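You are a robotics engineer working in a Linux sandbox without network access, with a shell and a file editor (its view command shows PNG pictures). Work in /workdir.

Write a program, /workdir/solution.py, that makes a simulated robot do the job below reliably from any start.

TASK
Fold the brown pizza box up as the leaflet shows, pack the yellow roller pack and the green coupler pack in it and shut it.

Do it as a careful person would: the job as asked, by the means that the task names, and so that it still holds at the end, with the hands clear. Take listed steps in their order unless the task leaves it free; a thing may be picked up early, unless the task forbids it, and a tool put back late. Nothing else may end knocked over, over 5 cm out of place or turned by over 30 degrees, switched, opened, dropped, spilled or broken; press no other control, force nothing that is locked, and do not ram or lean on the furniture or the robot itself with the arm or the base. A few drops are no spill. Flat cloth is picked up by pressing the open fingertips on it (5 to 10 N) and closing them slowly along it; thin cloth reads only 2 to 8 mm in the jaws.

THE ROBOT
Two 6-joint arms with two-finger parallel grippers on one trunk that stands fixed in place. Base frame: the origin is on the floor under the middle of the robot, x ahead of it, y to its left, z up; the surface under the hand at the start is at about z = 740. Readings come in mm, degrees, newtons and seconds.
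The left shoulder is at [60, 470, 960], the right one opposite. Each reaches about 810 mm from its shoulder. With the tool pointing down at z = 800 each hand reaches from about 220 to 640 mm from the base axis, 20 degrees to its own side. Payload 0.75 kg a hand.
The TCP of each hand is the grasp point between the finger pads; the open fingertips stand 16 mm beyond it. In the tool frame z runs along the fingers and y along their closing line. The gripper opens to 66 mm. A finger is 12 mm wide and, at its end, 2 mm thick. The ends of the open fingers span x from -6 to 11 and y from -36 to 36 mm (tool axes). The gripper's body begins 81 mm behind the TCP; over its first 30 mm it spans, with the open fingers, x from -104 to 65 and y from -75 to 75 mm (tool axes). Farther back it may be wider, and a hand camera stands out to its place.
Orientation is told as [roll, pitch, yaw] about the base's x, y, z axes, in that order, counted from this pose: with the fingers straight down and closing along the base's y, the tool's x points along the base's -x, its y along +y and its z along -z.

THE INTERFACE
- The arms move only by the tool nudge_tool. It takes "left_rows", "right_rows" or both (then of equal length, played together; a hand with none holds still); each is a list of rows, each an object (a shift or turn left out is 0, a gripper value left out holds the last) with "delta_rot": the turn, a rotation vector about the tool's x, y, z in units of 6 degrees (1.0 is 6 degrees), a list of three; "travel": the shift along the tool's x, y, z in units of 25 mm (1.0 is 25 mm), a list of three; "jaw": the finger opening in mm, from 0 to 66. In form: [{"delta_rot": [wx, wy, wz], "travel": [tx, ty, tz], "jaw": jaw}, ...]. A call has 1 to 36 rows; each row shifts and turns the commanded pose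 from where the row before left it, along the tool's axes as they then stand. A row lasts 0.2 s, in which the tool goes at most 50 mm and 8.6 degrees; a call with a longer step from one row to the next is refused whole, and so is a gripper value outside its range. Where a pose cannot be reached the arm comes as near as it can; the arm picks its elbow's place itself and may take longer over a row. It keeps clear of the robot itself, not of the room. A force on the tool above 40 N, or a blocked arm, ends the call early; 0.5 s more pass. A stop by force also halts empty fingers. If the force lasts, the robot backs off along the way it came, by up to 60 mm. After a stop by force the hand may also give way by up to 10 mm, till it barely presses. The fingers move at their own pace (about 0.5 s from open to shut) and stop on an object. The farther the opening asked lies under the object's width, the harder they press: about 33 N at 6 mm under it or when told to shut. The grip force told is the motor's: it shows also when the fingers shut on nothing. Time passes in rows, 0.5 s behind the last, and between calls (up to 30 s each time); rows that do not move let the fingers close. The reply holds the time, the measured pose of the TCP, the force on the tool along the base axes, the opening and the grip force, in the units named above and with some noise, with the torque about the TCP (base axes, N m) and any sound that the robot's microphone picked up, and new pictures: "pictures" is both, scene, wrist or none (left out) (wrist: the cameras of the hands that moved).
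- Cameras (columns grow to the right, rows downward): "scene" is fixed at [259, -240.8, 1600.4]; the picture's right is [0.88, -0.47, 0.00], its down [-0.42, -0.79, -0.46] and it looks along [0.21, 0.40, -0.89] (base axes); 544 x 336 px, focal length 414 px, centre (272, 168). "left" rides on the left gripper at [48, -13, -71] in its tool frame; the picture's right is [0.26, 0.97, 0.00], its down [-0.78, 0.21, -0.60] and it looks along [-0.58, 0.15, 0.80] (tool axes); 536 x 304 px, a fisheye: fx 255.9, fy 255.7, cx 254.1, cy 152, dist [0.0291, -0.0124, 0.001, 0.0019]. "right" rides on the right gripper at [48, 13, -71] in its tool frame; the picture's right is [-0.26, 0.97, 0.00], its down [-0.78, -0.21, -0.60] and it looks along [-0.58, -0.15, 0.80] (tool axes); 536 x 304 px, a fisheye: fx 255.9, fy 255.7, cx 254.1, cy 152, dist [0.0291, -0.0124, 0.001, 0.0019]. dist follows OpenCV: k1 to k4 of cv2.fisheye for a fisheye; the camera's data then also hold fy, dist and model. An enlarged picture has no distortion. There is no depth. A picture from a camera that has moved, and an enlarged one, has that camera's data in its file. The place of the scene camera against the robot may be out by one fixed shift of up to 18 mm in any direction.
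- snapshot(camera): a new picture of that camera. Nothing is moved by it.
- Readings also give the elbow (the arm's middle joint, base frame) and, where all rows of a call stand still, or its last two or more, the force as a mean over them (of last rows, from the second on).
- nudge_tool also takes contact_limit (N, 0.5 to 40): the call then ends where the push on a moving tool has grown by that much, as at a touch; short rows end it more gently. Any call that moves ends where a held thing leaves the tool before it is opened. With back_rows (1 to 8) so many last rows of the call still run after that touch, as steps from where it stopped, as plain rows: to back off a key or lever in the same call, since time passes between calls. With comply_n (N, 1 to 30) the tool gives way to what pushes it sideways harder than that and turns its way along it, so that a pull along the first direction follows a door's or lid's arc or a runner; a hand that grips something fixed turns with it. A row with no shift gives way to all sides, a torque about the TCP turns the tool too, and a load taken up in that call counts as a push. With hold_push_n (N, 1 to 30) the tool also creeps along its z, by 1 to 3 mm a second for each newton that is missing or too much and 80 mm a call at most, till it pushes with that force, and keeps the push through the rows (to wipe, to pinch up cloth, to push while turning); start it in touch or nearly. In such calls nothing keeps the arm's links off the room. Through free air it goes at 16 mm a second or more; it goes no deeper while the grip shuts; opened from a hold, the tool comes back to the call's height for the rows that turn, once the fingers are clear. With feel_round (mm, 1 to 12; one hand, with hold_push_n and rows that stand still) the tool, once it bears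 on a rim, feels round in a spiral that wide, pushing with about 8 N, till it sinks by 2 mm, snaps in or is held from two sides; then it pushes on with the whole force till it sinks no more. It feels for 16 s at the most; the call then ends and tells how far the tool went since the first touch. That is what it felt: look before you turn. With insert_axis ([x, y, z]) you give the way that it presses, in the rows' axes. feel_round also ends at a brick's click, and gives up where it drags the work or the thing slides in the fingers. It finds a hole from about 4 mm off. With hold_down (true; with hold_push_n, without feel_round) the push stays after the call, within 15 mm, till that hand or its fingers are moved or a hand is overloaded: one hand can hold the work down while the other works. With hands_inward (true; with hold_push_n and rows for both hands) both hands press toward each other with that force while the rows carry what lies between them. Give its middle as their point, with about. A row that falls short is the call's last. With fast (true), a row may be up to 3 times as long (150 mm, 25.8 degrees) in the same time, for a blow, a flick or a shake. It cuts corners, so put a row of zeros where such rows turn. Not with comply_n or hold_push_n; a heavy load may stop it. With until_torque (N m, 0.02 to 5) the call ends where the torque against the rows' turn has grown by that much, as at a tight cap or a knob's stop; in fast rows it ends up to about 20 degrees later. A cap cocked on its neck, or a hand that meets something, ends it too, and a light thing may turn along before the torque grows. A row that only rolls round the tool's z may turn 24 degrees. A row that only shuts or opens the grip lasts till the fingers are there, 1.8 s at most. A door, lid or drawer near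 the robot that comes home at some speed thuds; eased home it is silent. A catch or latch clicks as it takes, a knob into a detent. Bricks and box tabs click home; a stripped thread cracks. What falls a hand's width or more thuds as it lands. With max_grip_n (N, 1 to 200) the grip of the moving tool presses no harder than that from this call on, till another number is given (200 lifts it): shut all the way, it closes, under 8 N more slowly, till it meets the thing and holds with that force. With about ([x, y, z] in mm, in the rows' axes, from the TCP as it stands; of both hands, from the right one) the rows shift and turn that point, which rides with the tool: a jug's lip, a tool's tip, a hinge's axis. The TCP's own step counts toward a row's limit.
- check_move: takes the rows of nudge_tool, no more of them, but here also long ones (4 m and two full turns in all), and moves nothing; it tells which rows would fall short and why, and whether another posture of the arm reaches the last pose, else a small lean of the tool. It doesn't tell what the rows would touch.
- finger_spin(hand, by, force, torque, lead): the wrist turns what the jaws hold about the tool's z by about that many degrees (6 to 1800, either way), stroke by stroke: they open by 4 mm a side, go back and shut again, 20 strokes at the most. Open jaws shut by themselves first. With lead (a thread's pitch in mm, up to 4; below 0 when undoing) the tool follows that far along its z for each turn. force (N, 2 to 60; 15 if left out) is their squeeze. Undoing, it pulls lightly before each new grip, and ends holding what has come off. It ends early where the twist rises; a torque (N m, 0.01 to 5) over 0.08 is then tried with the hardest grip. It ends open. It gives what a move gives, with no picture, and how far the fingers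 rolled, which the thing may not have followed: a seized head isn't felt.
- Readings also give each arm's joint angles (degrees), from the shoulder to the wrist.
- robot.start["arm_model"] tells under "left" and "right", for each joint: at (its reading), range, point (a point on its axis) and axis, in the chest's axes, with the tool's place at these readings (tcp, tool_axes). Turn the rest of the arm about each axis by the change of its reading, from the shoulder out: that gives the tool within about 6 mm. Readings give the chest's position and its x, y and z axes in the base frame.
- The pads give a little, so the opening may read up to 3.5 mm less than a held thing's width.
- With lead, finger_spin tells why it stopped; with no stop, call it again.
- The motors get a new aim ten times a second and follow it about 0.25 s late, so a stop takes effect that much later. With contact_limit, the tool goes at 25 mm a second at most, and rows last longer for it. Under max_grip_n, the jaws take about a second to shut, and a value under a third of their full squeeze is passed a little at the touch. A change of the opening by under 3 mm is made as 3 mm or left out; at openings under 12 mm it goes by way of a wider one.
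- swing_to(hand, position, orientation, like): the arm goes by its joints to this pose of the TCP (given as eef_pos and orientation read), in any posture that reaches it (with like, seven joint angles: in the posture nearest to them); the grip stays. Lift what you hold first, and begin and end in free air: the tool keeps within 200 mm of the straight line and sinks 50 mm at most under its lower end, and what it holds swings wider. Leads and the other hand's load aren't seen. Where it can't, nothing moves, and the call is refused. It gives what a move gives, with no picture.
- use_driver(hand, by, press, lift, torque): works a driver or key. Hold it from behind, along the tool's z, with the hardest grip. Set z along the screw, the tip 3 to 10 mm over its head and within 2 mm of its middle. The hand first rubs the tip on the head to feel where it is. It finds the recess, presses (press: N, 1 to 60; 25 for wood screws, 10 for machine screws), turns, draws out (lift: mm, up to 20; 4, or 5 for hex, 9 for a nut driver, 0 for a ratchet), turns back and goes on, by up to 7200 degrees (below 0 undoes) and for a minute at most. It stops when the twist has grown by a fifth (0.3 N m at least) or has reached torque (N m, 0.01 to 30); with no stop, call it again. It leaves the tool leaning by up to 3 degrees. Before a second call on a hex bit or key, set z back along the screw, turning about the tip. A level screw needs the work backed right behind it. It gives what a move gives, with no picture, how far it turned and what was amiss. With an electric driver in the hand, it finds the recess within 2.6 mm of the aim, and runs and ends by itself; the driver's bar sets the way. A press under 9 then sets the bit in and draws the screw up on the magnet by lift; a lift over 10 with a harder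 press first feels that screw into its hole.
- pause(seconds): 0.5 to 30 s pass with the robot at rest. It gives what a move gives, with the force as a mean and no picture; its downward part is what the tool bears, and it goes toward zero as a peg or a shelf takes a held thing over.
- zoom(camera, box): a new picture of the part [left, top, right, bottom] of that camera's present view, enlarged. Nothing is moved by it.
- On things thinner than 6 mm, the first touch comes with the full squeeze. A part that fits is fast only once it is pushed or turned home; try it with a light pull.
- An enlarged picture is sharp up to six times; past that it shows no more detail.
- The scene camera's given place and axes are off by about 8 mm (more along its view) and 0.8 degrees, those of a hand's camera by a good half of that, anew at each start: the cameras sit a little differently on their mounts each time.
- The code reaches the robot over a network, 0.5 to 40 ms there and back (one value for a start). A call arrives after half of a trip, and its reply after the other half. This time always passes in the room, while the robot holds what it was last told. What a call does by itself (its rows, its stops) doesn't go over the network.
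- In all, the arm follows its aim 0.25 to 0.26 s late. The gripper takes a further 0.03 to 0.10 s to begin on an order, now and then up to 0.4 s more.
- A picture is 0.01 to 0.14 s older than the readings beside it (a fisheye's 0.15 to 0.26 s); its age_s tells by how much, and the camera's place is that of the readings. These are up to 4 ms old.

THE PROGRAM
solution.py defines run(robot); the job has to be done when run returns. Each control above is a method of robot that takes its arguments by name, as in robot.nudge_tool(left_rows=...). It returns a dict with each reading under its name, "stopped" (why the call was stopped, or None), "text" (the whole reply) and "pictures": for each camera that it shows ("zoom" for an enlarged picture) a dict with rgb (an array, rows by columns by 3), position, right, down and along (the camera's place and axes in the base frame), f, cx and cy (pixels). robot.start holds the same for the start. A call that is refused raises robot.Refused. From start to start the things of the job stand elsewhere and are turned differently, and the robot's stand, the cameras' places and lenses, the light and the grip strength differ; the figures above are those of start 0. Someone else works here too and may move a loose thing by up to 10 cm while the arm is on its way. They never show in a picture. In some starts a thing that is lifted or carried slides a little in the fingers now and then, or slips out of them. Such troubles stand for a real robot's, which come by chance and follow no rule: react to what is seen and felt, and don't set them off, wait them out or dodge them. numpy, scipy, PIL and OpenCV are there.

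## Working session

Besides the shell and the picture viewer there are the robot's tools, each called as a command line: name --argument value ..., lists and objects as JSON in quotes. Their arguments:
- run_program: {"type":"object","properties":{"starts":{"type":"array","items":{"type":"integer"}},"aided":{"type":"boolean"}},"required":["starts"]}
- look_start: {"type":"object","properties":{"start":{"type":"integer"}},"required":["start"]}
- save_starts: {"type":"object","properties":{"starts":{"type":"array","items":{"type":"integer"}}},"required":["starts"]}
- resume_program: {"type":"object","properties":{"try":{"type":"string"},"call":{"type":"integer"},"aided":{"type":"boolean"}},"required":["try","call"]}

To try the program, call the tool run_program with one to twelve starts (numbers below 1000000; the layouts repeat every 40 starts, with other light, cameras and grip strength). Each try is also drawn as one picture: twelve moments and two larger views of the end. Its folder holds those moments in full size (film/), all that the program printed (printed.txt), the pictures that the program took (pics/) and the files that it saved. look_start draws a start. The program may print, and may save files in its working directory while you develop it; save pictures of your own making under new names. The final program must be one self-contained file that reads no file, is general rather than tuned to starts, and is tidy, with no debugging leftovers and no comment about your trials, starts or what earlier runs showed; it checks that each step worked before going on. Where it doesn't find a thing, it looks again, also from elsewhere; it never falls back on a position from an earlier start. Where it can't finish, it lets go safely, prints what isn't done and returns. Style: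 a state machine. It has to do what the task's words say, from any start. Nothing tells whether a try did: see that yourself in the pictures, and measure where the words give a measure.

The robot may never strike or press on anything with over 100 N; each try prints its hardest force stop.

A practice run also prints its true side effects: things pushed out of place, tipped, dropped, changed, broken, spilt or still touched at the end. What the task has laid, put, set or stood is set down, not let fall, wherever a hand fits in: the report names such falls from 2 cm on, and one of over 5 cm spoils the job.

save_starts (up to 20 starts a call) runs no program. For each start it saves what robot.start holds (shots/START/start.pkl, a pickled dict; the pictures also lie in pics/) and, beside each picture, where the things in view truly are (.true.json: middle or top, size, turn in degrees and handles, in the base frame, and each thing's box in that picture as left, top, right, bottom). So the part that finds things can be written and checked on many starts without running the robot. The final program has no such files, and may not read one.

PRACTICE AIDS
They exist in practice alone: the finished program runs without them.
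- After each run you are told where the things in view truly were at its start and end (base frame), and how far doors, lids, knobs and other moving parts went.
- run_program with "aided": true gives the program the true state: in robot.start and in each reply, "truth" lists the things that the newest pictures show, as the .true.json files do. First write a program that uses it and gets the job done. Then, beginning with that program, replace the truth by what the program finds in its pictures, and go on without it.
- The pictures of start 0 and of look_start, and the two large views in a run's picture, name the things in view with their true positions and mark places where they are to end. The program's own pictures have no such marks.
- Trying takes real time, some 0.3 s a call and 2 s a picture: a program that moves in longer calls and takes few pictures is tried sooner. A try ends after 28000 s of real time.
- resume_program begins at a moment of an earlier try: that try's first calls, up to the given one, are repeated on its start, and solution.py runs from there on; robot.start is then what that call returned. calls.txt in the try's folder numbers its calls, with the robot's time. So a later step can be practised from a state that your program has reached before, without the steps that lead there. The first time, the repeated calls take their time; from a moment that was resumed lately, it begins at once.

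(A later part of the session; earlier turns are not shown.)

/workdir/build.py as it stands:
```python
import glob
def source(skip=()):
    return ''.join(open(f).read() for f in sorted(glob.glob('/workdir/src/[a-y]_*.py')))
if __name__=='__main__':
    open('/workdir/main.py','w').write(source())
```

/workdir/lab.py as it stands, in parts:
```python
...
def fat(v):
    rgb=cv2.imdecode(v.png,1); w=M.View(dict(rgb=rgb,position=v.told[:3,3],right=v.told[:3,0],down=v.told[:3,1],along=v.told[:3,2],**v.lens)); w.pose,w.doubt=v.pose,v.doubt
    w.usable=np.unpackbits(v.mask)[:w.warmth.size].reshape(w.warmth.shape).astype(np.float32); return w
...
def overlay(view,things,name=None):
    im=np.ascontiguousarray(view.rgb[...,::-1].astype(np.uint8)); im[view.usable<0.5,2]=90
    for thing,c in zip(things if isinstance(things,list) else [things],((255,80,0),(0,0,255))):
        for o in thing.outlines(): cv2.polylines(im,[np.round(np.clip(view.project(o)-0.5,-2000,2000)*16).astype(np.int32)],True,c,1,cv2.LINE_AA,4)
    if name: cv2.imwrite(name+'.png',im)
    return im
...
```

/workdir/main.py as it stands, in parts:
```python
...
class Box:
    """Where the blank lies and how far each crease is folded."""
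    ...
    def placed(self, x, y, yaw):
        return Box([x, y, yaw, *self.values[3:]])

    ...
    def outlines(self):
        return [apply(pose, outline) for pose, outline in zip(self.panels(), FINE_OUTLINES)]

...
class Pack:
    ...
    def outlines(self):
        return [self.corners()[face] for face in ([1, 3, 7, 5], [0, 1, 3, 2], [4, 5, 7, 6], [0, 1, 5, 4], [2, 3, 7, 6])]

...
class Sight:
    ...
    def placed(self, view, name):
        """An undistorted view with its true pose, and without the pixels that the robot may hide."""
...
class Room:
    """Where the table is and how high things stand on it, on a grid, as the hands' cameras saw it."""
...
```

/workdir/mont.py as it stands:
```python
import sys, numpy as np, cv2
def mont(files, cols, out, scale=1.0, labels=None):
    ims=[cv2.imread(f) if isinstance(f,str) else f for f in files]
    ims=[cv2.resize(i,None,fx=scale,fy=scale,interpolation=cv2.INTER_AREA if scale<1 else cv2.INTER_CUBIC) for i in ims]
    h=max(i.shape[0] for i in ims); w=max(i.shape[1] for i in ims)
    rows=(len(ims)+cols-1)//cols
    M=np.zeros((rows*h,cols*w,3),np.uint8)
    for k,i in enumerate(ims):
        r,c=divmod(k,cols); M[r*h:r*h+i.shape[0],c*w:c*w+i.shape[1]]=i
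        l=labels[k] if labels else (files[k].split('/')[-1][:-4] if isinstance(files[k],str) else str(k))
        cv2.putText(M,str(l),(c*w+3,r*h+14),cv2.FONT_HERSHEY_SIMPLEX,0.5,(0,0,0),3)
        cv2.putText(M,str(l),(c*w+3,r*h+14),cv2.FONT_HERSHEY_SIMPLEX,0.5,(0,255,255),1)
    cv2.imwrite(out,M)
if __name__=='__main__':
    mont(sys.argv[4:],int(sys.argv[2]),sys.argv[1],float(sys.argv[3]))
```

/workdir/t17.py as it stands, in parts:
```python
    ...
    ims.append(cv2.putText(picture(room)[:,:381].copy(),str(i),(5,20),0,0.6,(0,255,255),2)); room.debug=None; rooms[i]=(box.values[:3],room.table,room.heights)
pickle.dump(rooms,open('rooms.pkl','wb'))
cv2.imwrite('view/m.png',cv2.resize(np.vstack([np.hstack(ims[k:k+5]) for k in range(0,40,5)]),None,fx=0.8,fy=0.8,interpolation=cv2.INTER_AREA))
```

resume_program --try "067_start6" --call 73 --aided true

```text
start 6: the program ran to its end; ended at 584 s after 370 calls; force stops 1, the hardest at 40 N; side effects: none; picture: runs/068_start6/film.png
truly, at the start (base frame, mm): brown pizza box middle [380.0, 126.0, 741.0], turned -5.0 degrees; yellow roller pack middle [556.0, -203.0, 757.0], turned 99.0 degrees; brown pizza box inside top [381.0, 128.0, 743.0], turned -5.0 degrees; green coupler pack middle [447.0, -221.0, 757.0], turned 99.0 degrees; brown pizza box back wall middle [390.0, 234.0, 741.0], turned to -0.0 degrees (shut 90.0, open 0.0); brown pizza box left back ear middle [272.0, 244.0, 741.0], turned to 0.0 degrees (shut 90.0, open 0.0); brown pizza box left side middle [263.0, 136.0, 741.0], turned to -0.0 degrees (shut 90.0, open 0.0); brown pizza box right back ear middle [507.0, 224.0, 741.0], turned to 0.0 degrees (shut 90.0, open 0.0); brown pizza box right side middle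 [498.0, 117.0, 741.0], turned to 0.0 degrees (shut 90.0, open 0.0); brown pizza box lid middle [398.0, 337.0, 741.0], turned to 0.0 degrees (shut 90.0, open 0.0); brown pizza box front wall middle [371.0, 19.0, 741.0], turned to -0.0 degrees (shut 90.0, open 0.0); brown pizza box left lid wing middle [291.0, 349.0, 741.0], turned to 0.0 degrees (shut 90.0, open 0.0); brown pizza box left front ear middle [254.0, 29.0, 741.0], turned to -0.0 degrees (shut 90.0, open 0.0); brown pizza box right lid wing middle [506.0, 331.0, 741.0], turned to 0.0 degrees (shut 90.0, open 0.0); brown pizza box wall top middle [369.0, -11.0, 741.0], turned to -0.0 degrees (shut 90.0, open 0.0); brown pizza box right front ear middle [489.0, 9.0, 741.0], turned to -0.0 degrees (shut 90.0, open 0.0)
truly, at the end (base frame, mm): brown pizza box middle [400.0, 109.0, 742.0], turned 37.0 degrees; yellow roller pack middle [556.0, -203.0, 757.0], turned 99.0 degrees; brown pizza box inside top [399.0, 111.0, 743.0], turned 37.0 degrees; green coupler pack middle [447.0, -221.0, 757.0], turned 99.0 degrees; brown pizza box lid flap middle [213.0, 356.0, 742.0], turned to 0.0 degrees (shut 90.0, open 0.0); brown pizza box right lid wing middle [356.0, 345.0, 742.0], turned to 0.1 degrees (shut 90.0, open 0.0); small plywood board middle [502.0, -212.0, 744.0], turned 99.0 degrees; cross coupler middle [595.0, -385.0, 753.0], turned -45.0 degrees; teal gear motor middle [595.0, -486.0, 758.0], turned -90.0 degrees; brown pizza box lid middle [272.0, 278.0, 741.0], turned to 0.0 degrees (shut 90.0, open 0.0)
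truly, parts that move: brown pizza box back wall turns from 90 (shut) to 0 (open) degrees: -0 at the start, -0.9 to 0.1 on the way, -0 at the end; brown pizza box left back ear turns from 90 (shut) to 0 (open) degrees: 0 at the start, -66 to 0.1 on the way, -35.6 at the end; brown pizza box left side turns from 90 (shut) to 0 (open) degrees: -0 at the start, -0 to 157.1 on the way, 93.3 at the end; brown pizza box right back ear turns from 90 (shut) to 0 (open) degrees: 0 at the start, -71.9 to 0 on the way, -36 at the end; brown pizza box right side turns from 90 (shut) to 0 (open) degrees: 0 at the start, 0 to 159.1 on the way, 86.7 at the end; brown pizza box lid turns from 90 (shut) to 0 (open) degrees: 0 at the start, -0.1 to 0.1 on the way, 0 at the end; brown pizza box front wall turns from 90 (shut) to 0 (open) degrees: -0 at the start, -0 to 0.4 on the way, 0.2 at the end; brown pizza box left lid wing turns from 90 (shut) to 0 (open) degrees: 0 at the start, 0 to 0 on the way, 0 at the end
While raising the side walls and their ears: the right hand was stopped: stopped in row 5 (right hand): the force on the tool passed its limit at 40 N (the readings are from after the stop); the commanded pose is now the measured one
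Not done: raising the side walls and their ears, rolling the front wall over, folding the lid's wings and flap, packing the packs, shutting the lid
```

```bash
cd /workdir && cat runs/068_start6/log.txt | cut -c1-220; cat o_all.txt | tail -n +6
```

```text
== 73 raise_wall FW NW t 121 0
plan 22.4 [366. 126.   0.] left Lift FW tip[119  26   5] z[ -1   0 -10] y[-10   2   1] crowd 0.0 hold  tip[-40 -25   7] z[ 5  3 -8] y[-5  9  0]
shift left Prop  tip[  0 -25   4] z[  0   0 -10] y[  0 -10   0] [382.2 121.9  -5.7] -> [366. 126.   0.]
  76 look [382.3 121.7  -5.7] err [ 1.9 -4.7 -1.1] fit 347 
     82 pressed l e [1 0 0] g 65.8 F 20 | FW=0
     84 shifted l e [-7  5  1] g 65.9 F 15 | FW=0
  91 look [365.3 131.7  -6. ] err [ 2.3 -4.3 -1. ] fit 629 
plan 15.1 [365.3 131.7  -6. ] left Lift FW tip[119  26   5] z[ -1   0 -10] y[-10   2   1] crowd 0.0 hold  tip[-40 -25   7] z[ 5  3 -8] y[-5  9  0]
  94 look [365.3 131.3  -5.9] err [ 2.3 -4.5 -1. ] fit 392 
     101 pressed r e [-1  4  1] g 65.4 F 21 | FW=0
  103 look [364.9 130.2  -6. ] err [ 1.9 -4.6 -1. ] fit 383 
     110 down l e [ 0 -1  0] g 65.1 F 11 | FW=0
     113 rock l e [-5  9  2] g 65.9 F 18 | FW=6
     116 up l e [-3 13 -4] g 65.9 F 20 | FW=9
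     118 insist l e [-1 11 -4] g 59.4 F 10 [36] 0.0 | FW=31
     120 insist l e [-1  3  2] g 41.4 F 16 [60] 2.0 | FW=60
     122 insist l e [-3 -1  3] g 30.9 F 15 [84] 1.0 | FW=86
     124 insist l e [-3 -2  2] g 30.7 F 13 [108] -0.1 | FW=108
     126 insist l e [-2 -3  4] g 30.4 F 12 [132] -0.8 | FW=128
     128 insist l e [ 5 -3  9] g 29.8 F 16 [156] -0.8 | FW=140
     130 insist l e [ 3 -4  6] g 30.1 F 15 [156] 2.6 | FW=145
     132 insist l e [ 2 -4  5] g 30.9 F 18 [156] 5.0 | FW=148
     134 insist l e [-1 -4  1] g 31.8 F 19 [156] 6.5 | FW=154
     136 insist l e [-2 -4 -2] g 32.0 F 15 [156] 6.8 | FW=159
     138 insist l e [-3 -4 -2] g 32.2 F 11 [156] 6.0 | FW=159
     140 play l e [ 0 -1 -1] g 30.1 F 10 [84] | FW=90
  152 look [360.  135.9  -2.7] err [ 2.  -4.1 -0.7] fit 559 FW=88±0.2 | FW=90? FFE=-36? FBE=-36?
== 152 raise_wall NW t 218 134
plan 34.2 [402. 108.  36.] right Lift NW tip[-119  -26    5] z[  1   0 -10] y[10 -2  1] crowd 0.0 hold  tip[40 85  4] z[  0   0 -10] y[ 0 10  0]
shift left Carry FW tip[ 93 -30  30] z[  0   0 -10] y[10  0  0] [360.  135.9  -2.7] -> [402. 108.  36.]
  155 look [359.8 135.8  -2.7] err [ 2.  -4.4 -0.8] fit 281 
     157 play l e [-1 -1  2] g 40.0 F 4 [0] | NW=0
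     162 gripped l e [ 1 -2  0] g 1.9 F 4 | NW=0
     166 shifted l e [ 2 -1  3] g 2.1 F 17 | NW=0
  174 look [401.2 109.7  35.1] err [ 2.2 -5.3 -0.9] fit 414 
plan 18.3 [401.2 109.7  35.1] right Lift NW tip[-119  -26    5] z[  1   0 -10] y[10 -2  1] crowd 0.0 hold  tip[40 85  4] z[  0   0 -10] y[ 0 10  0]
  177 look [401.1 109.8  35.1] err [ 2.1 -5.2 -0.9] fit 231 
     183 pressed l e [ 2  0 -1] g 65.9 F 25 | NW=0
  185 look [401.3 109.1  35. ] err [ 1.3 -5.1 -0.9] fit 244 
     190 down r e [2 0 3] g 65.8 F 16 | NW=0
     193 rock r e [3 1 2] g 66.1 F 18 | NW=6
  ! 194 nudge_tool stopped in row 5 (right hand): the force on the tool passed its limit at 40 N (the readings are from after the stop); the commanded pose is now the measured one
  205 look [404.4 111.9  36. ] err [ 1.4 -5.1 -1. ] fit 460 NW=1±0.2 | FW=87? FFE=-36? FBE=-36?
TROUBLE the right hand was stopped: stopped in row 5 (right hand): the force on the tool passed its limit at 40 N (the readings are from after the stop); the commanded pose is now the measured one
  208 look [404.6 112.2  36. ] err [ 1.6 -4.8 -1. ] fit 451 
== 208 raise_wall NW t 304 246
plan 21.9 [404.6 112.2  36. ] right Lift NW tip[-119  -26    5] z[  1   0 -10] y[10 -2  1] crowd 0.0 hold  tip[40 85  4] z[  0   0 -10] y[ 0 10  0]
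  211 look [404.6 112.2  36. ] err [ 1.6 -5.2 -0.8] fit 274 
     218 pressed l e [ 1  0 -1] g 65.3 F 25 | NW=1
  220 look [404.5 112.2  36. ] err [ 1.5 -5.2 -0.8] fit 254 
     227 down r e [-1  1  2] g 65.9 F 19 | NW=1
     230 rock r e [3 2 2] g 66.1 F 12 | NW=7
     233 up r e [ 0  1 -7] g 65.9 F 8 | NW=7
     235 insist r e [ 1  0 -4] g 58.9 F 12 [37] 0.0 | NW=32
     237 insist r e [4 1 4] g 41.6 F 18 [61] 0.6 | NW=61
     239 insist r e [1 2 2] g 30.6 F 17 [85] -0.7 | NW=80
     241 insist r e [0 3 2] g 30.2 F 18 [108] -1.1 | NW=102
     243 insist r e [1 4 2] g 29.9 F 16 [132] -0.9 | NW=128
     245 insist r e [-2  3  7] g 31.8 F 27 [156] -0.8 | NW=143
     247 insist r e [1 4 6] g 31.7 F 16 [156] 2.5 | NW=148
     249 insist r e [1 4 4] g 30.4 F 20 [156] 4.6 | NW=152
     251 insist r e [2 4 2] g 30.1 F 14 [156] 5.7 | NW=156
     253 insist r e [2 4 1] g 29.9 F 13 [156] 5.6 | NW=156
     255 insist r e [2 4 1] g 29.9 F 13 [156] 5.4 | NW=157
     257 play r e [ 0  0 -2] g 29.8 F 17 [85] | NW=90
  269 look [409.7 116.3  37.3] err [ 1.7 -5.7 -0.7] fit 327 NW=35±0.5 | FW=87? FFE=-36? FBE=-36? NW=90? NFE=-32? NBE=-32?
== 269 raise_wall NW t 381 354
plan 25.9 [402. 108.  36.] right Lift NW tip[-112  -20   24] z[ 1  5 -9] y[-10   0  -1] crowd 0.0 hold  tip[ 0 55  7] z[-5  0 -8] y[ 0 10  0]
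shift left Carry FW tip[ 93 -30  30] z[  0   0 -10] y[10  0  0] [409.7 116.3  37.3] -> [402. 108.  36.]
  272 look [409.6 116.4  37.3] err [ 1.8 -5.4 -0.9] fit 197 
     274 play l e [ 0 -1  0] g 40.0 F 3 [35] | NW=90
     277 gripped l e [ 0  0 -1] g 1.9 F 8 | NW=90
     281 shifted l e [-2  1 -1] g 1.9 F 9 | NW=90 tilt=1
  289 look [400.4 107.   36.1] err [ 1.4 -5.  -0.9] fit 315 
plan 15.0 [400.4 107.   36.1] right Lift NW tip[-112  -20   24] z[ 1  5 -9] y[-10   0  -1] crowd 0.0 hold  tip[ 0 55  7] z[-5  0 -8] y[ 0 10  0]
  292 look [400.2 107.   36.1] err [ 1.6 -5.  -0.9] fit 171 
     299 pressed l e [ 3 -1  0] g 65.6 F 28 | NW=90
  301 look [400.4 107.   36.1] err [ 1.6 -5.  -0.8] fit 158 
     304 play r e [ 0  0 -2] g 65.8 F 10 [35] | NW=90
     307 insist r e [13 -5  7] g 46.7 F 5 [52] 0.0 | NW=90
     309 insist r e [ 4 -5  0] g 29.8 F 11 [75] -3.0 | NW=90
     311 insist r e [ 1 -2 -1] g 30.1 F 15 [98] -3.0 | NW=99
     313 insist r e [ 0 -2  0] g 30.1 F 16 [121] -3.0 | NW=121
     315 insist r e [-1 -2  1] g 30.1 F 15 [144] -3.0 | NW=143
     317 insist r e [-1 -2  4] g 31.4 F 23 [156] -2.4 | NW=151
     319 insist r e [ 0 -2  1] g 30.7 F 20 [156] -0.5 | NW=155
     321 insist r e [ 1 -1  1] g 30.7 F 20 [156] 0.1 | NW=155
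     323 insist r e [ 0 -2  1] g 30.7 F 19 [156] 0.6 | NW=156
     325 insist r e [ 1 -1  1] g 30.7 F 14 [156] 1.0 | NW=156
     327 insist r e [ 1 -2  1] g 30.7 F 15 [156] 1.4 | NW=156
     329 play r e [ 2 -1  0] g 29.8 F 16 [87] | NW=92
  341 look [400.4 106.   36.2] err [ 1.4 -5.  -0.8] fit 311 NW=37±0.7 | FW=87? FFE=-36? FBE=-36? NW=92? NFE=-33? NBE=-33?
== 341 raise_wall NW t 469 478
plan 15.1 [400.4 106.   36.2] right Lift NW tip[-111  -20   26] z[ 1  5 -9] y[-10   0  -1] crowd 0.0 hold  tip[ 0 55  7] z[-5  0 -8] y[ 0 10  0]
  344 look [400.1 106.1  36.2] err [ 1.3 -4.9 -0.9] fit 168 
     351 pressed l e [ 1 -1  0] g 65.3 F 35 | NW=92
  353 look [400.3 105.9  36.2] err [ 1.3 -5.1 -0.8] fit 153 
     356 play r e [ 0 -1 -1] g 65.8 F 10 [37] | NW=92
     358 insist r e [11 -5  4] g 44.8 F 4 [55] 0.0 | NW=92
     360 insist r e [ 3 -3 -1] g 29.1 F 12 [78] -2.7 | NW=92
     362 insist r e [ 1 -1  0] g 29.3 F 14 [102] -3.0 | NW=104
     364 insist r e [ 1 -1  0] g 29.3 F 16 [126] -3.0 | NW=128
     366 insist r e [ 0 -2  2] g 30.1 F 20 [150] -3.0 | NW=148
     368 insist r e [ 0 -1  3] g 30.1 F 20 [156] -2.3 | NW=153
     370 insist r e [ 1 -1  3] g 29.9 F 18 [156] -1.1 | NW=154
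     372 insist r e [ 1 -1  1] g 30.1 F 16 [156] -0.0 | NW=156
     374 insist r e [ 1 -1  1] g 30.1 F 15 [156] 0.3 | NW=156
     376 insist r e [ 2 -1  1] g 30.1 F 12 [156] 0.5 | NW=156
     378 insist r e [ 1 -1  1] g 30.2 F 11 [156] 0.7 | NW=157
     380 play r e [ 0  0 -1] g 29.1 F 16 [84] | NW=93
  392 look [401.1 105.2  36.2] err [ 2.1 -4.8 -0.8] fit 316 NW=37±0.6 | FW=87? FFE=-36? FBE=-36? NW=93? NFE=-35? NBE=-35?
== 392 raise_wall NW t 526 560
plan 15.1 [401.1 105.2  36.2] right Lift NW tip[-111  -20   26] z[ 1  5 -9] y[-10   0  -1] crowd 0.0 hold  tip[ 0 55  7] z[-5  0 -8] y[ 0 10  0]
  395 look [401.  105.3  36.2] err [ 1.8 -4.7 -0.9] fit 168 
     402 pressed l e [ 3 -3 -1] g 65.3 F 28 | NW=93
  404 look [400.9 104.9  36.1] err [ 1.3 -5.1 -0.9] fit 165 
     407 play r e [ 0 -1 -1] g 65.9 F 10 [37] | NW=93
     409 insist r e [10 -7  1] g 45.0 F 5 [55] 0.0 | NW=93
     411 insist r e [ 4 -5  0] g 31.5 F 12 [79] -2.3 | NW=93
     413 insist r e [ 1 -2  0] g 31.7 F 15 [103] -3.0 | NW=102
     415 insist r e [ 1 -2  1] g 31.7 F 16 [126] -3.0 | NW=126
     417 insist r e [-1 -2  2] g 29.6 F 19 [150] -3.0 | NW=148
     419 insist r e [ 0 -1  1] g 29.8 F 20 [156] -2.0 | NW=154
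     421 insist r e [ 1 -1  1] g 29.9 F 12 [156] -1.2 | NW=156
     423 insist r e [ 1 -1  1] g 29.8 F 18 [156] -1.0 | NW=156
     425 insist r e [ 1 -1  1] g 29.9 F 16 [156] -0.9 | NW=156
     427 insist r e [ 1 -1  1] g 30.1 F 16 [156] -0.7 | NW=157
     429 insist r e [ 1 -1  1] g 30.1 F 15 [156] -0.6 | NW=157
     431 play r e [ 1 -1 -1] g 29.0 F 16 [85] | NW=93
  443 look [401.6 104.2  36.3] err [ 1.6 -4.8 -0.7] fit 318 NW=37±0.6 | FW=87? FFE=-36? FBE=-36? NW=93? NFE=-36? NBE=-36?
END 443 FW=87? FFE=-36? FBE=-36? NW=93? NFE=-36? NBE=-36? t 584 644
5 [459 211  -2] slide(366,180,0) FW:l11 (390,162,27) NW:r39 (378,162,0) FBE:l7 NBE:l34 XXX While raising the side walls and their ears: the hands cannot reach it 13
6 [380 126  -5] slide(366,126,0) FW:l11 (390,108,36) NW:r18 NFE:r7 (378,36,-27) FFE:r4 NBE:l14 (378,54,0) FBE:l12 front:r2 front:r17 back:l6 NWg:l2 (378,54,36) FWg:l6 (378,18,0) NWg:l0 FWg:l0 back:l3 flap:l4 y:r17 g:r20 back:l21  37
7 [351  43   4] slide(318,72,0) FW:l13 (390,108,9) NW:r43 FBE:l8 NFE:r7 (318,18,0) FFE:r0 (354,18,0) NBE:l15 front:r2 front:r11 back:l7 NWg:l2 (354,18,36) FWg:l5 (390,0,0) NWg:l0 (378,0,0) FWg:l0 back:l7 flap:l9 y:r14 g:r22 back:l22  28
8 [350 140  10] FW:l11 (402,126,27) NW:r20 (342,126,18) NFE:r3 FBE:l25 (306,90,-18) FFE:r12 (330,90,-27) NBE:l22 (330,126,-9) front:r3 (330,72,0) front:r11 (402,72,0) back:l4 NWg:l2 (378,54,36) FWg:l5 (378,18,0) NWg:l1 FWg:l0 back:l3 flap:l4 y:r16 g:r19 back:l22  38
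9 [339 105  18] FW:l17 (414,108,9) NW:r32 (390,90,9) NFE:r2 (306,72,-18) FFE:r2 (342,90,0) FBE:l12 (378,72,0) NBE:l24 front:r2 (366,54,0) front:r12 back:l6 NWg:l2 (366,54,36) FWg:l5 (378,18,0) NWg:l0 FWg:l0 back:l3 flap:l4 y:r21 g:r23 back:l22  32
10 [393  93 -14] slide(366,126,0) FW:l17 (390,108,36) NW:r17 NFE:r10 (318,18,0) FFE:r0 (402,0,-9) NBE:l8 (366,36,0) FBE:l12 front:r2 front:r11 back:l7 NWg:l2 (366,36,36) FWg:l5 (378,18,0) NWg:l1 FWg:l2 back:l2 flap:l3 y:r17 g:r19 back:l21  44
11 [333  76   7] FW:l11 (390,108,36) NW:r17 NFE:r10 (306,54,0) FFE:r2 (342,54,0) FBE:l12 (342,54,-9) NBE:l17 front:r3 front:r12 back:l12 NWg:l2 (318,216,-9) FWg:l4 NWg:l9 FWg:l13 back:l14 flap:l3 (306,36,0) y:r23 (306,0,0) g:r13 back:l32  36
12 [462  -4  -2] slide(462,36,27) NW:r10 (402,72,18) FW:l31 NFE:r3 (354,18,0) FFE:r4 FBE:l12 NBE:l15 front:r2 front:r11 back:l7 NWg:l2 (378,36,36) FWg:l6 (390,0,0) NWg:l2 FWg:l0 back:l10 flap:l8 y:r11 g:r17 back:l21  34
13 [352  67  20] FW:l18 (390,90,36) NW:r18 NFE:r4 (318,18,0) FFE:r2 (402,0,-9) NBE:l8 (366,36,0) FBE:l12 front:r2 front:r11 back:l6 NWg:l2 (366,36,36) FWg:l5 (378,18,0) NWg:l3 FWg:l0 back:l5 flap:l6 y:r15 g:r20 back:l23  42
14 [393 133  35] FW:l19 NW:r28 (342,126,18) NFE:r6 (330,90,-36) FFE:r4 NBE:l22 (342,108,0) FBE:l24 front:r2 (330,72,0) front:r11 (402,72,0) back:l3 NWg:l2 (378,54,36) FWg:l8 (378,36,0) NWg:l2 FWg:l2 back:l2 flap:l2 y:r20 (318,0,9) g:r14 (390,54,0) back:l21  38
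15 [318  13  17] FW:l18 (414,72,9) NW:r36 NFE:r2 (318,18,0) FFE:r0 (342,18,0) FBE:l12 (354,18,0) NBE:l28 front:r2 front:r11 back:l8 NWg:l2 (354,18,36) FWg:l5 (390,0,0) NWg:l2 FWg:l2 back:l11 flap:l8 y:r16 g:r17 back:l21  33
16 [275 159 -33] slide(318,180,0) FW:l23 (390,108,9) (390,108,9) (390,108,9) NW:r43 FBE:l8 NFE:r7 NBE:l26 (306,90,-18) FFE:r6 (306,108,0) front:r2 front:r23 (390,54,0) back:l4 NWg:l2 (366,54,36) FWg:l5 (378,18,0) NWg:l0 FWg:l0 back:l3 flap:l4 y:r16 (318,0,0) g:r9 back:l30  30
17 [370  78  19] FW:l15 (390,90,36) NW:r17 NFE:r5 (318,54,-18) FFE:r1 (342,54,0) FBE:l12 (342,54,-9) NBE:l31 front:r3 front:r12 back:l12 NWg:l2 (318,216,-9) FWg:l4 NWg:l11 FWg:l14 back:l13 flap:l3 (306,36,0) y:r23 g:r16 (390,36,0) back:l20  36
18 [297  87  -2] slide(318,72,0) FW:l19 (414,108,9) NW:r30 FBE:l8 (390,90,9) NFE:r1 (294,36,0) FFE:r0 (342,36,-9) NBE:l15 front:r4 front:r12 (378,18,0) back:l17 NWg:l2 (378,36,36) FWg:l5 (390,0,0) NWg:l0 FWg:l0 back:l9 flap:l6 y:r11 g:r17 back:l20  30
19 [384 115 -14] slide(366,126,0) FW:l13 (390,126,27) NW:r21 (366,108,18) NFE:r3 FBE:l25 (330,90,-27) FFE:r11 NBE:l23 (330,108,-9) front:r3 (330,72,0) front:r11 (402,72,0) back:l3 NWg:l2 (378,54,36) FWg:l11 (378,18,0) NWg:l1 FWg:l0 back:l3 flap:l5 y:r28 (318,0,0) g:r21 back:l31  40
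20 [401 136   9] FW:l14 (390,126,27) NW:r21 (366,108,18) NFE:r3 (318,54,-9) FFE:r3 (342,54,0) FBE:l12 (342,54,-9) NBE:l17 front:r3 front:r12 back:l13 NWg:l2 (318,216,-9) FWg:l4 NWg:l11 FWg:l14 back:l12 flap:l3 (306,36,0) y:r10 g:r16 back:l34  32
21 [371 132   8] FW:l12 (390,108,36) NW:r18 NFE:r10 (342,108,0) FBE:l24 (294,90,-9) FFE:r11 (354,108,0) NBE:l40 front:r2 (330,72,0) front:r11 (402,72,0) back:l3 NWg:l2 (378,54,36) FWg:l5 (378,18,0) NWg:l0 FWg:l2 back:l2 flap:l3 y:r16 g:r21 back:l21  38
22 [437  95  -1] slide(390,144,9) FW:l11 (390,108,36) NW:r17 NFE:r9 (318,54,-9) FFE:r3 (342,54,0) FBE:l12 (342,54,-9) NBE:l17 front:r3 front:r12 back:l13 NWg:l2 (318,216,-9) FWg:l4 NWg:l10 FWg:l14 back:l12 flap:l3 (306,36,0) y:r10 g:r16 back:l34  41
23 [394  51  -2] slide(330,90,0) FW:l15 (390,126,27) NW:r21 (366,108,18) NFE:r3 (306,54,-9) FFE:r2 (342,54,0) FBE:l12 (342,54,-9) NBE:l29 front:r3 front:r12 back:l12 NWg:l2 (318,216,-9) FWg:l4 NWg:l10 FWg:l14 (318,198,0) back:l2 flap:l2 (306,36,0) y:r9 g:r16 back:l34  35
24 [392 154   5] FW:l14 (390,108,36) NW:r17 NFE:r10 (342,108,0) FBE:l24 (330,90,-27) FFE:r12 NBE:l23 (354,108,-9) front:r2 (330,72,0) front:r11 (402,72,0) back:l3 NWg:l2 (378,54,36) FWg:l5 (378,18,0) NWg:l0 FWg:l0 back:l2 flap:l3 y:r22 g:r24 back:l21  40
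25 [315 102   0] FW:l19 XXX While raising the side walls and their ears: the hands cannot reach it 2
26 [434 105   7] slide(390,144,9) FW:l11 (390,108,36) NW:r17 NFE:r10 (378,90,0) FBE:l12 NBE:l26 (378,72,-27) FFE:r20 front:r11 (378,54,-18) front:r13 (414,72,-9) back:l3 NWg:l3 (378,54,36) FWg:l7 (378,18,0) NWg:l1 FWg:l0 back:l4 flap:l5 y:r15 g:r20 back:l22  38
27 [348 159  -3] FW:l11 (390,126,27) NW:r20 (342,126,18) NFE:r6 (330,90,-36) FFE:r4 NBE:l23 (342,108,0) FBE:l12 front:r2 (330,72,0) front:r11 (402,72,0) back:l2 NWg:l2 (378,54,36) FWg:l5 (378,18,0) NWg:l1 FWg:l1 back:l2 flap:l3 y:r20 g:r21 back:l21  37
```

```bash
cd /workdir && cat > t19.py <<'E'
"""show / refit saved looks"""
from lab import *
def load(run,n):
    d=pickle.load(open(glob.glob(f'runs/{run}*/look_{n:04d}.pkl')[0],'rb')); d['views']=[fat(v) for v in d['views']]; return d
def show(d,boxes,name='view/m.png',scale=1.0):
    ims=[overlay(v,boxes) for v in d['views']]; ims=[cv2.resize(im,(544,320)) for im in ims]
    im=np.hstack(ims+[np.zeros_like(ims[0])]*(3-len(ims)))
    if name: cv2.imwrite(name,cv2.resize(im,None,fx=scale,fy=scale))
    return im
if __name__=='__main__':
    rows=[]
    for n in sys.argv[2:]:
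        d=load(sys.argv[1],int(n)); rows.append(show(d,[Box(d['est'])],None))
    cv2.imwrite('view/m.png',np.vstack(rows))
E
python3 t19.py 068 152 269
```

```text
(no output)
```

View /workdir/view/m.png

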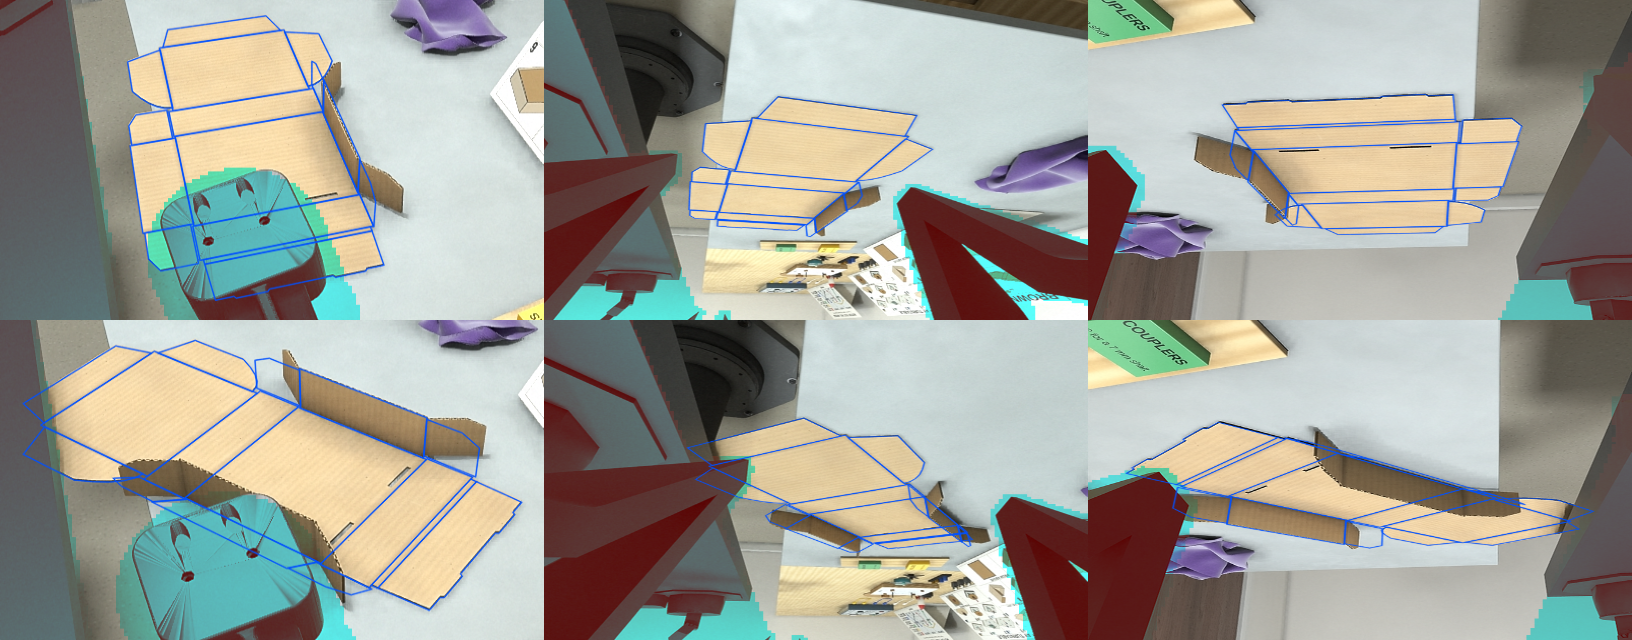

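```bash
cd /workdir && cat o_all.txt | tail -n +29 | cut -c1-330; cat t16.py | head -30
```

```text
28 [364  70 -17] slide(330,90,0) FW:l13 (390,108,36) NW:r18 NFE:r10 (318,36,-9) FFE:r1 (342,36,0) FBE:l24 (366,36,-9) NBE:l13 front:r3 front:r12 back:l8 NWg:l2 (366,36,36) FWg:l5 (378,18,0) NWg:l1 FWg:l1 back:l3 flap:l4 y:r18 g:r19 back:l21  41
29 [358 205 -13] FW:l16 (390,126,27) NW:r20 (354,126,27) NFE:r7 FBE:l21 (390,126,9) NBE:l25 XXX While raising the side walls and their ears: the hands cannot reach it 13
from lab import *
def load(run,s,name='cal'): return pickle.load(open(f'/workdir/runs/{run}_start{s}/mark_{name}.pkl','rb'))['job']
def views(job):
    out=[]
    for a in job.arms:
        for q,v in job.shots[a.name]: v.pose=a.eye(a.forward(q+a.offset)); out.append(v)
    return out
def picture(room):
    colour,warmth,floor,near,left=room.debug
    im=np.clip(colour*150,0,255).astype(np.uint8)[...,::-1].copy(); h=room.heights[5]
    b=np.dstack([np.clip(128+warmth*1000,0,255)]*3).astype(np.uint8)
    for m,c in ((h>0,(0,0,255)),(room.table,(0,255,0))): im[cv2.morphologyEx(np.uint8(m),cv2.MORPH_GRADIENT,np.ones((2,2)))>0]=c
    return cv2.resize(np.hstack([im[::-1,::-1],b[::-1,::-1]]),None,fx=1.4,fy=1.4)
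if __name__=='__main__':
  rows=[]
  for a in sys.argv[1:]:
    run,s=a.split(':'); job=load(run,s); t=time.time(); room=Room(job.box,views(job)); print(s,np.array(room.found),round(room.found[0],2),room.debug[3:],round(time.time()-t,1)); rows.append(picture(room))
  rows+=[0*rows[0]]*(len(rows)%2)
  cv2.imwrite('view/m.png',np.vstack([np.hstack(rows[k:k+2]) for k in range(0,len(rows),2)]))
```

```bash
cd /workdir && cat > t20.py <<'E'
from lab import *
rooms=pickle.load(open('rooms.pkl','rb')); ims=[]
for i in map(int,sys.argv[1:]):
    place,table,h=rooms[i]; im=np.zeros(table.shape+(3,),np.uint8); im[table]=(150,150,150); im[h[0]>0]=(0,200,255); im[h[0]==60]=(200,0,200); im[h[0]>60]=(255,255,255)
    im=cv2.resize(im,None,fx=2,fy=2,interpolation=0)
    for o in Box().placed(*place).outlines(): cv2.polylines(im,[np.round((o[:,1::-1]-Room.GRID[0,0,::-1])/2.5).astype(np.int32)],True,(0,80,160))
    im=im[::-1,::-1].copy(); cv2.putText(im,str(i),(5,20),0,0.6,(0,255,255),2); ims.append(im)
ims+=[0*ims[0]]*(-len(ims)%3)
cv2.imwrite('view/m.png',np.vstack([np.hstack(ims[k:k+3]) for k in range(0,len(ims),3)]))
E
python3 t20.py 0 5 25 29 6 16
```

```text
(no output)
```

View /workdir/view/m.png

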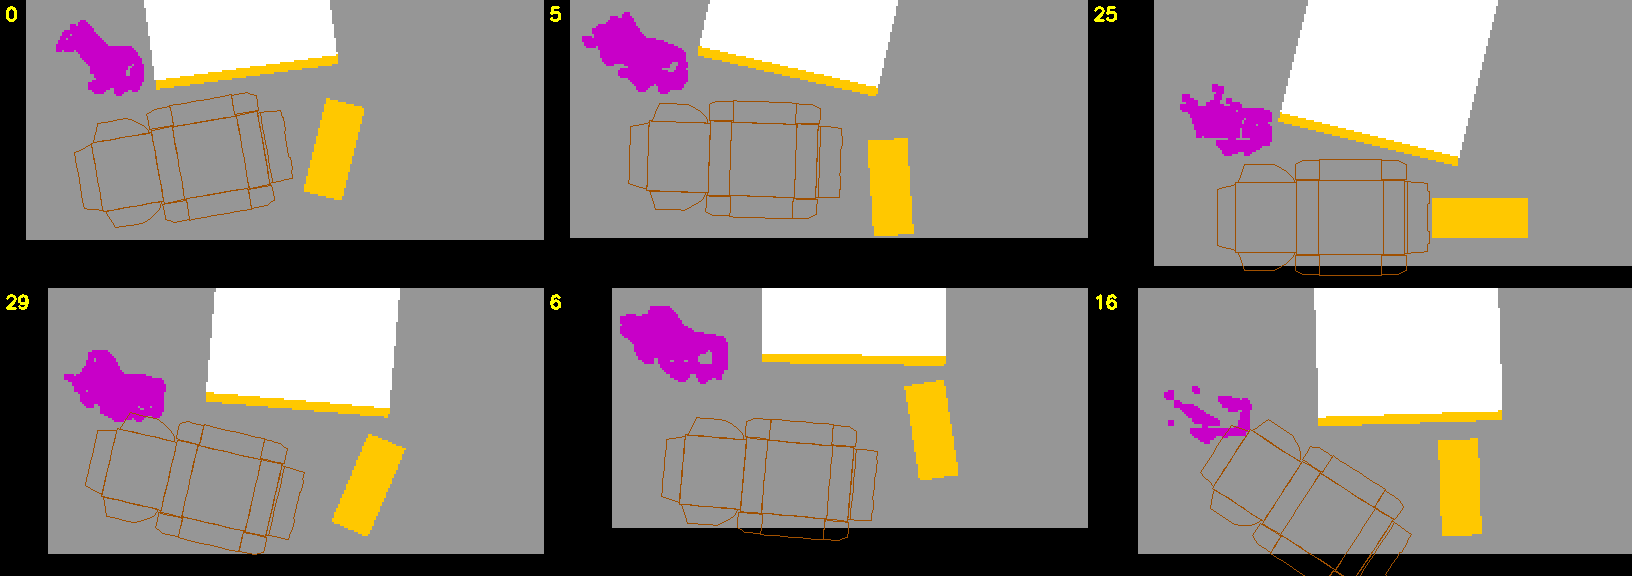

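```bash
cd /workdir && ls view pics | head -40; grep -il "leaflet" runs/*/calls.txt | head; ls runs | head -8; ls runs/001*/pics | head -20
```

```text
pics:

view:
a.png
b.png
m.png
003_start6
004_start6
005_start6
006_start6
007_start6
008_start6
009_start6
010_start6ls: cannot access 'runs/001*/pics': No such file or directory
```

```bash
cd /workdir && ls runs/00[3-5]_start6 runs/00[3-4]_start6/pics | head -50; ls start0/pics
```

```text
runs/003_start6:
calls.txt
film
film.png
pics
printed.txt
solution.py

runs/003_start6/pics:
000_left.json
000_left.png
000_right.json
000_right.png
000_scene.json
000_scene.png
001_zoom.json
001_zoom.png
002_zoom.json
002_zoom.png
003_zoom.json
003_zoom.png
004_zoom.json
004_zoom.png
005_zoom.json
005_zoom.png
006_zoom.json
006_zoom.png
007_zoom.json
007_zoom.png
008_zoom.json
008_zoom.png
009_zoom.json
009_zoom.png

runs/004_start6:
calls.txt
film
film.png
pics
printed.txt
solution.py

runs/004_start6/pics:
000_left.json
000_left.png
000_right.json
000_right.png
000_scene.json
000_scene.png
055_right.json
000_left.json
000_left.png
000_right.json
000_right.png
000_scene.json
000_scene.png
```

View /workdir/shots/25/pics/000_scene.png

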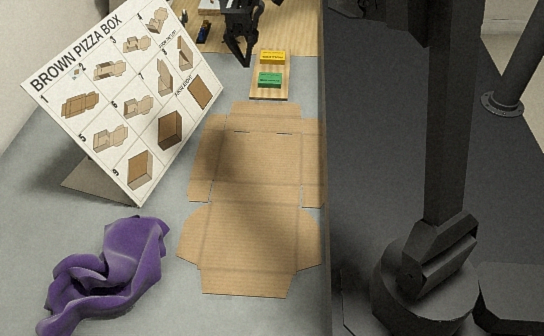

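```bash
cd /workdir && python3 mont.py view/m.png 3 1.0 runs/003_start6/pics/00[1-9]_zoom.png
```

```text
(no output)
```

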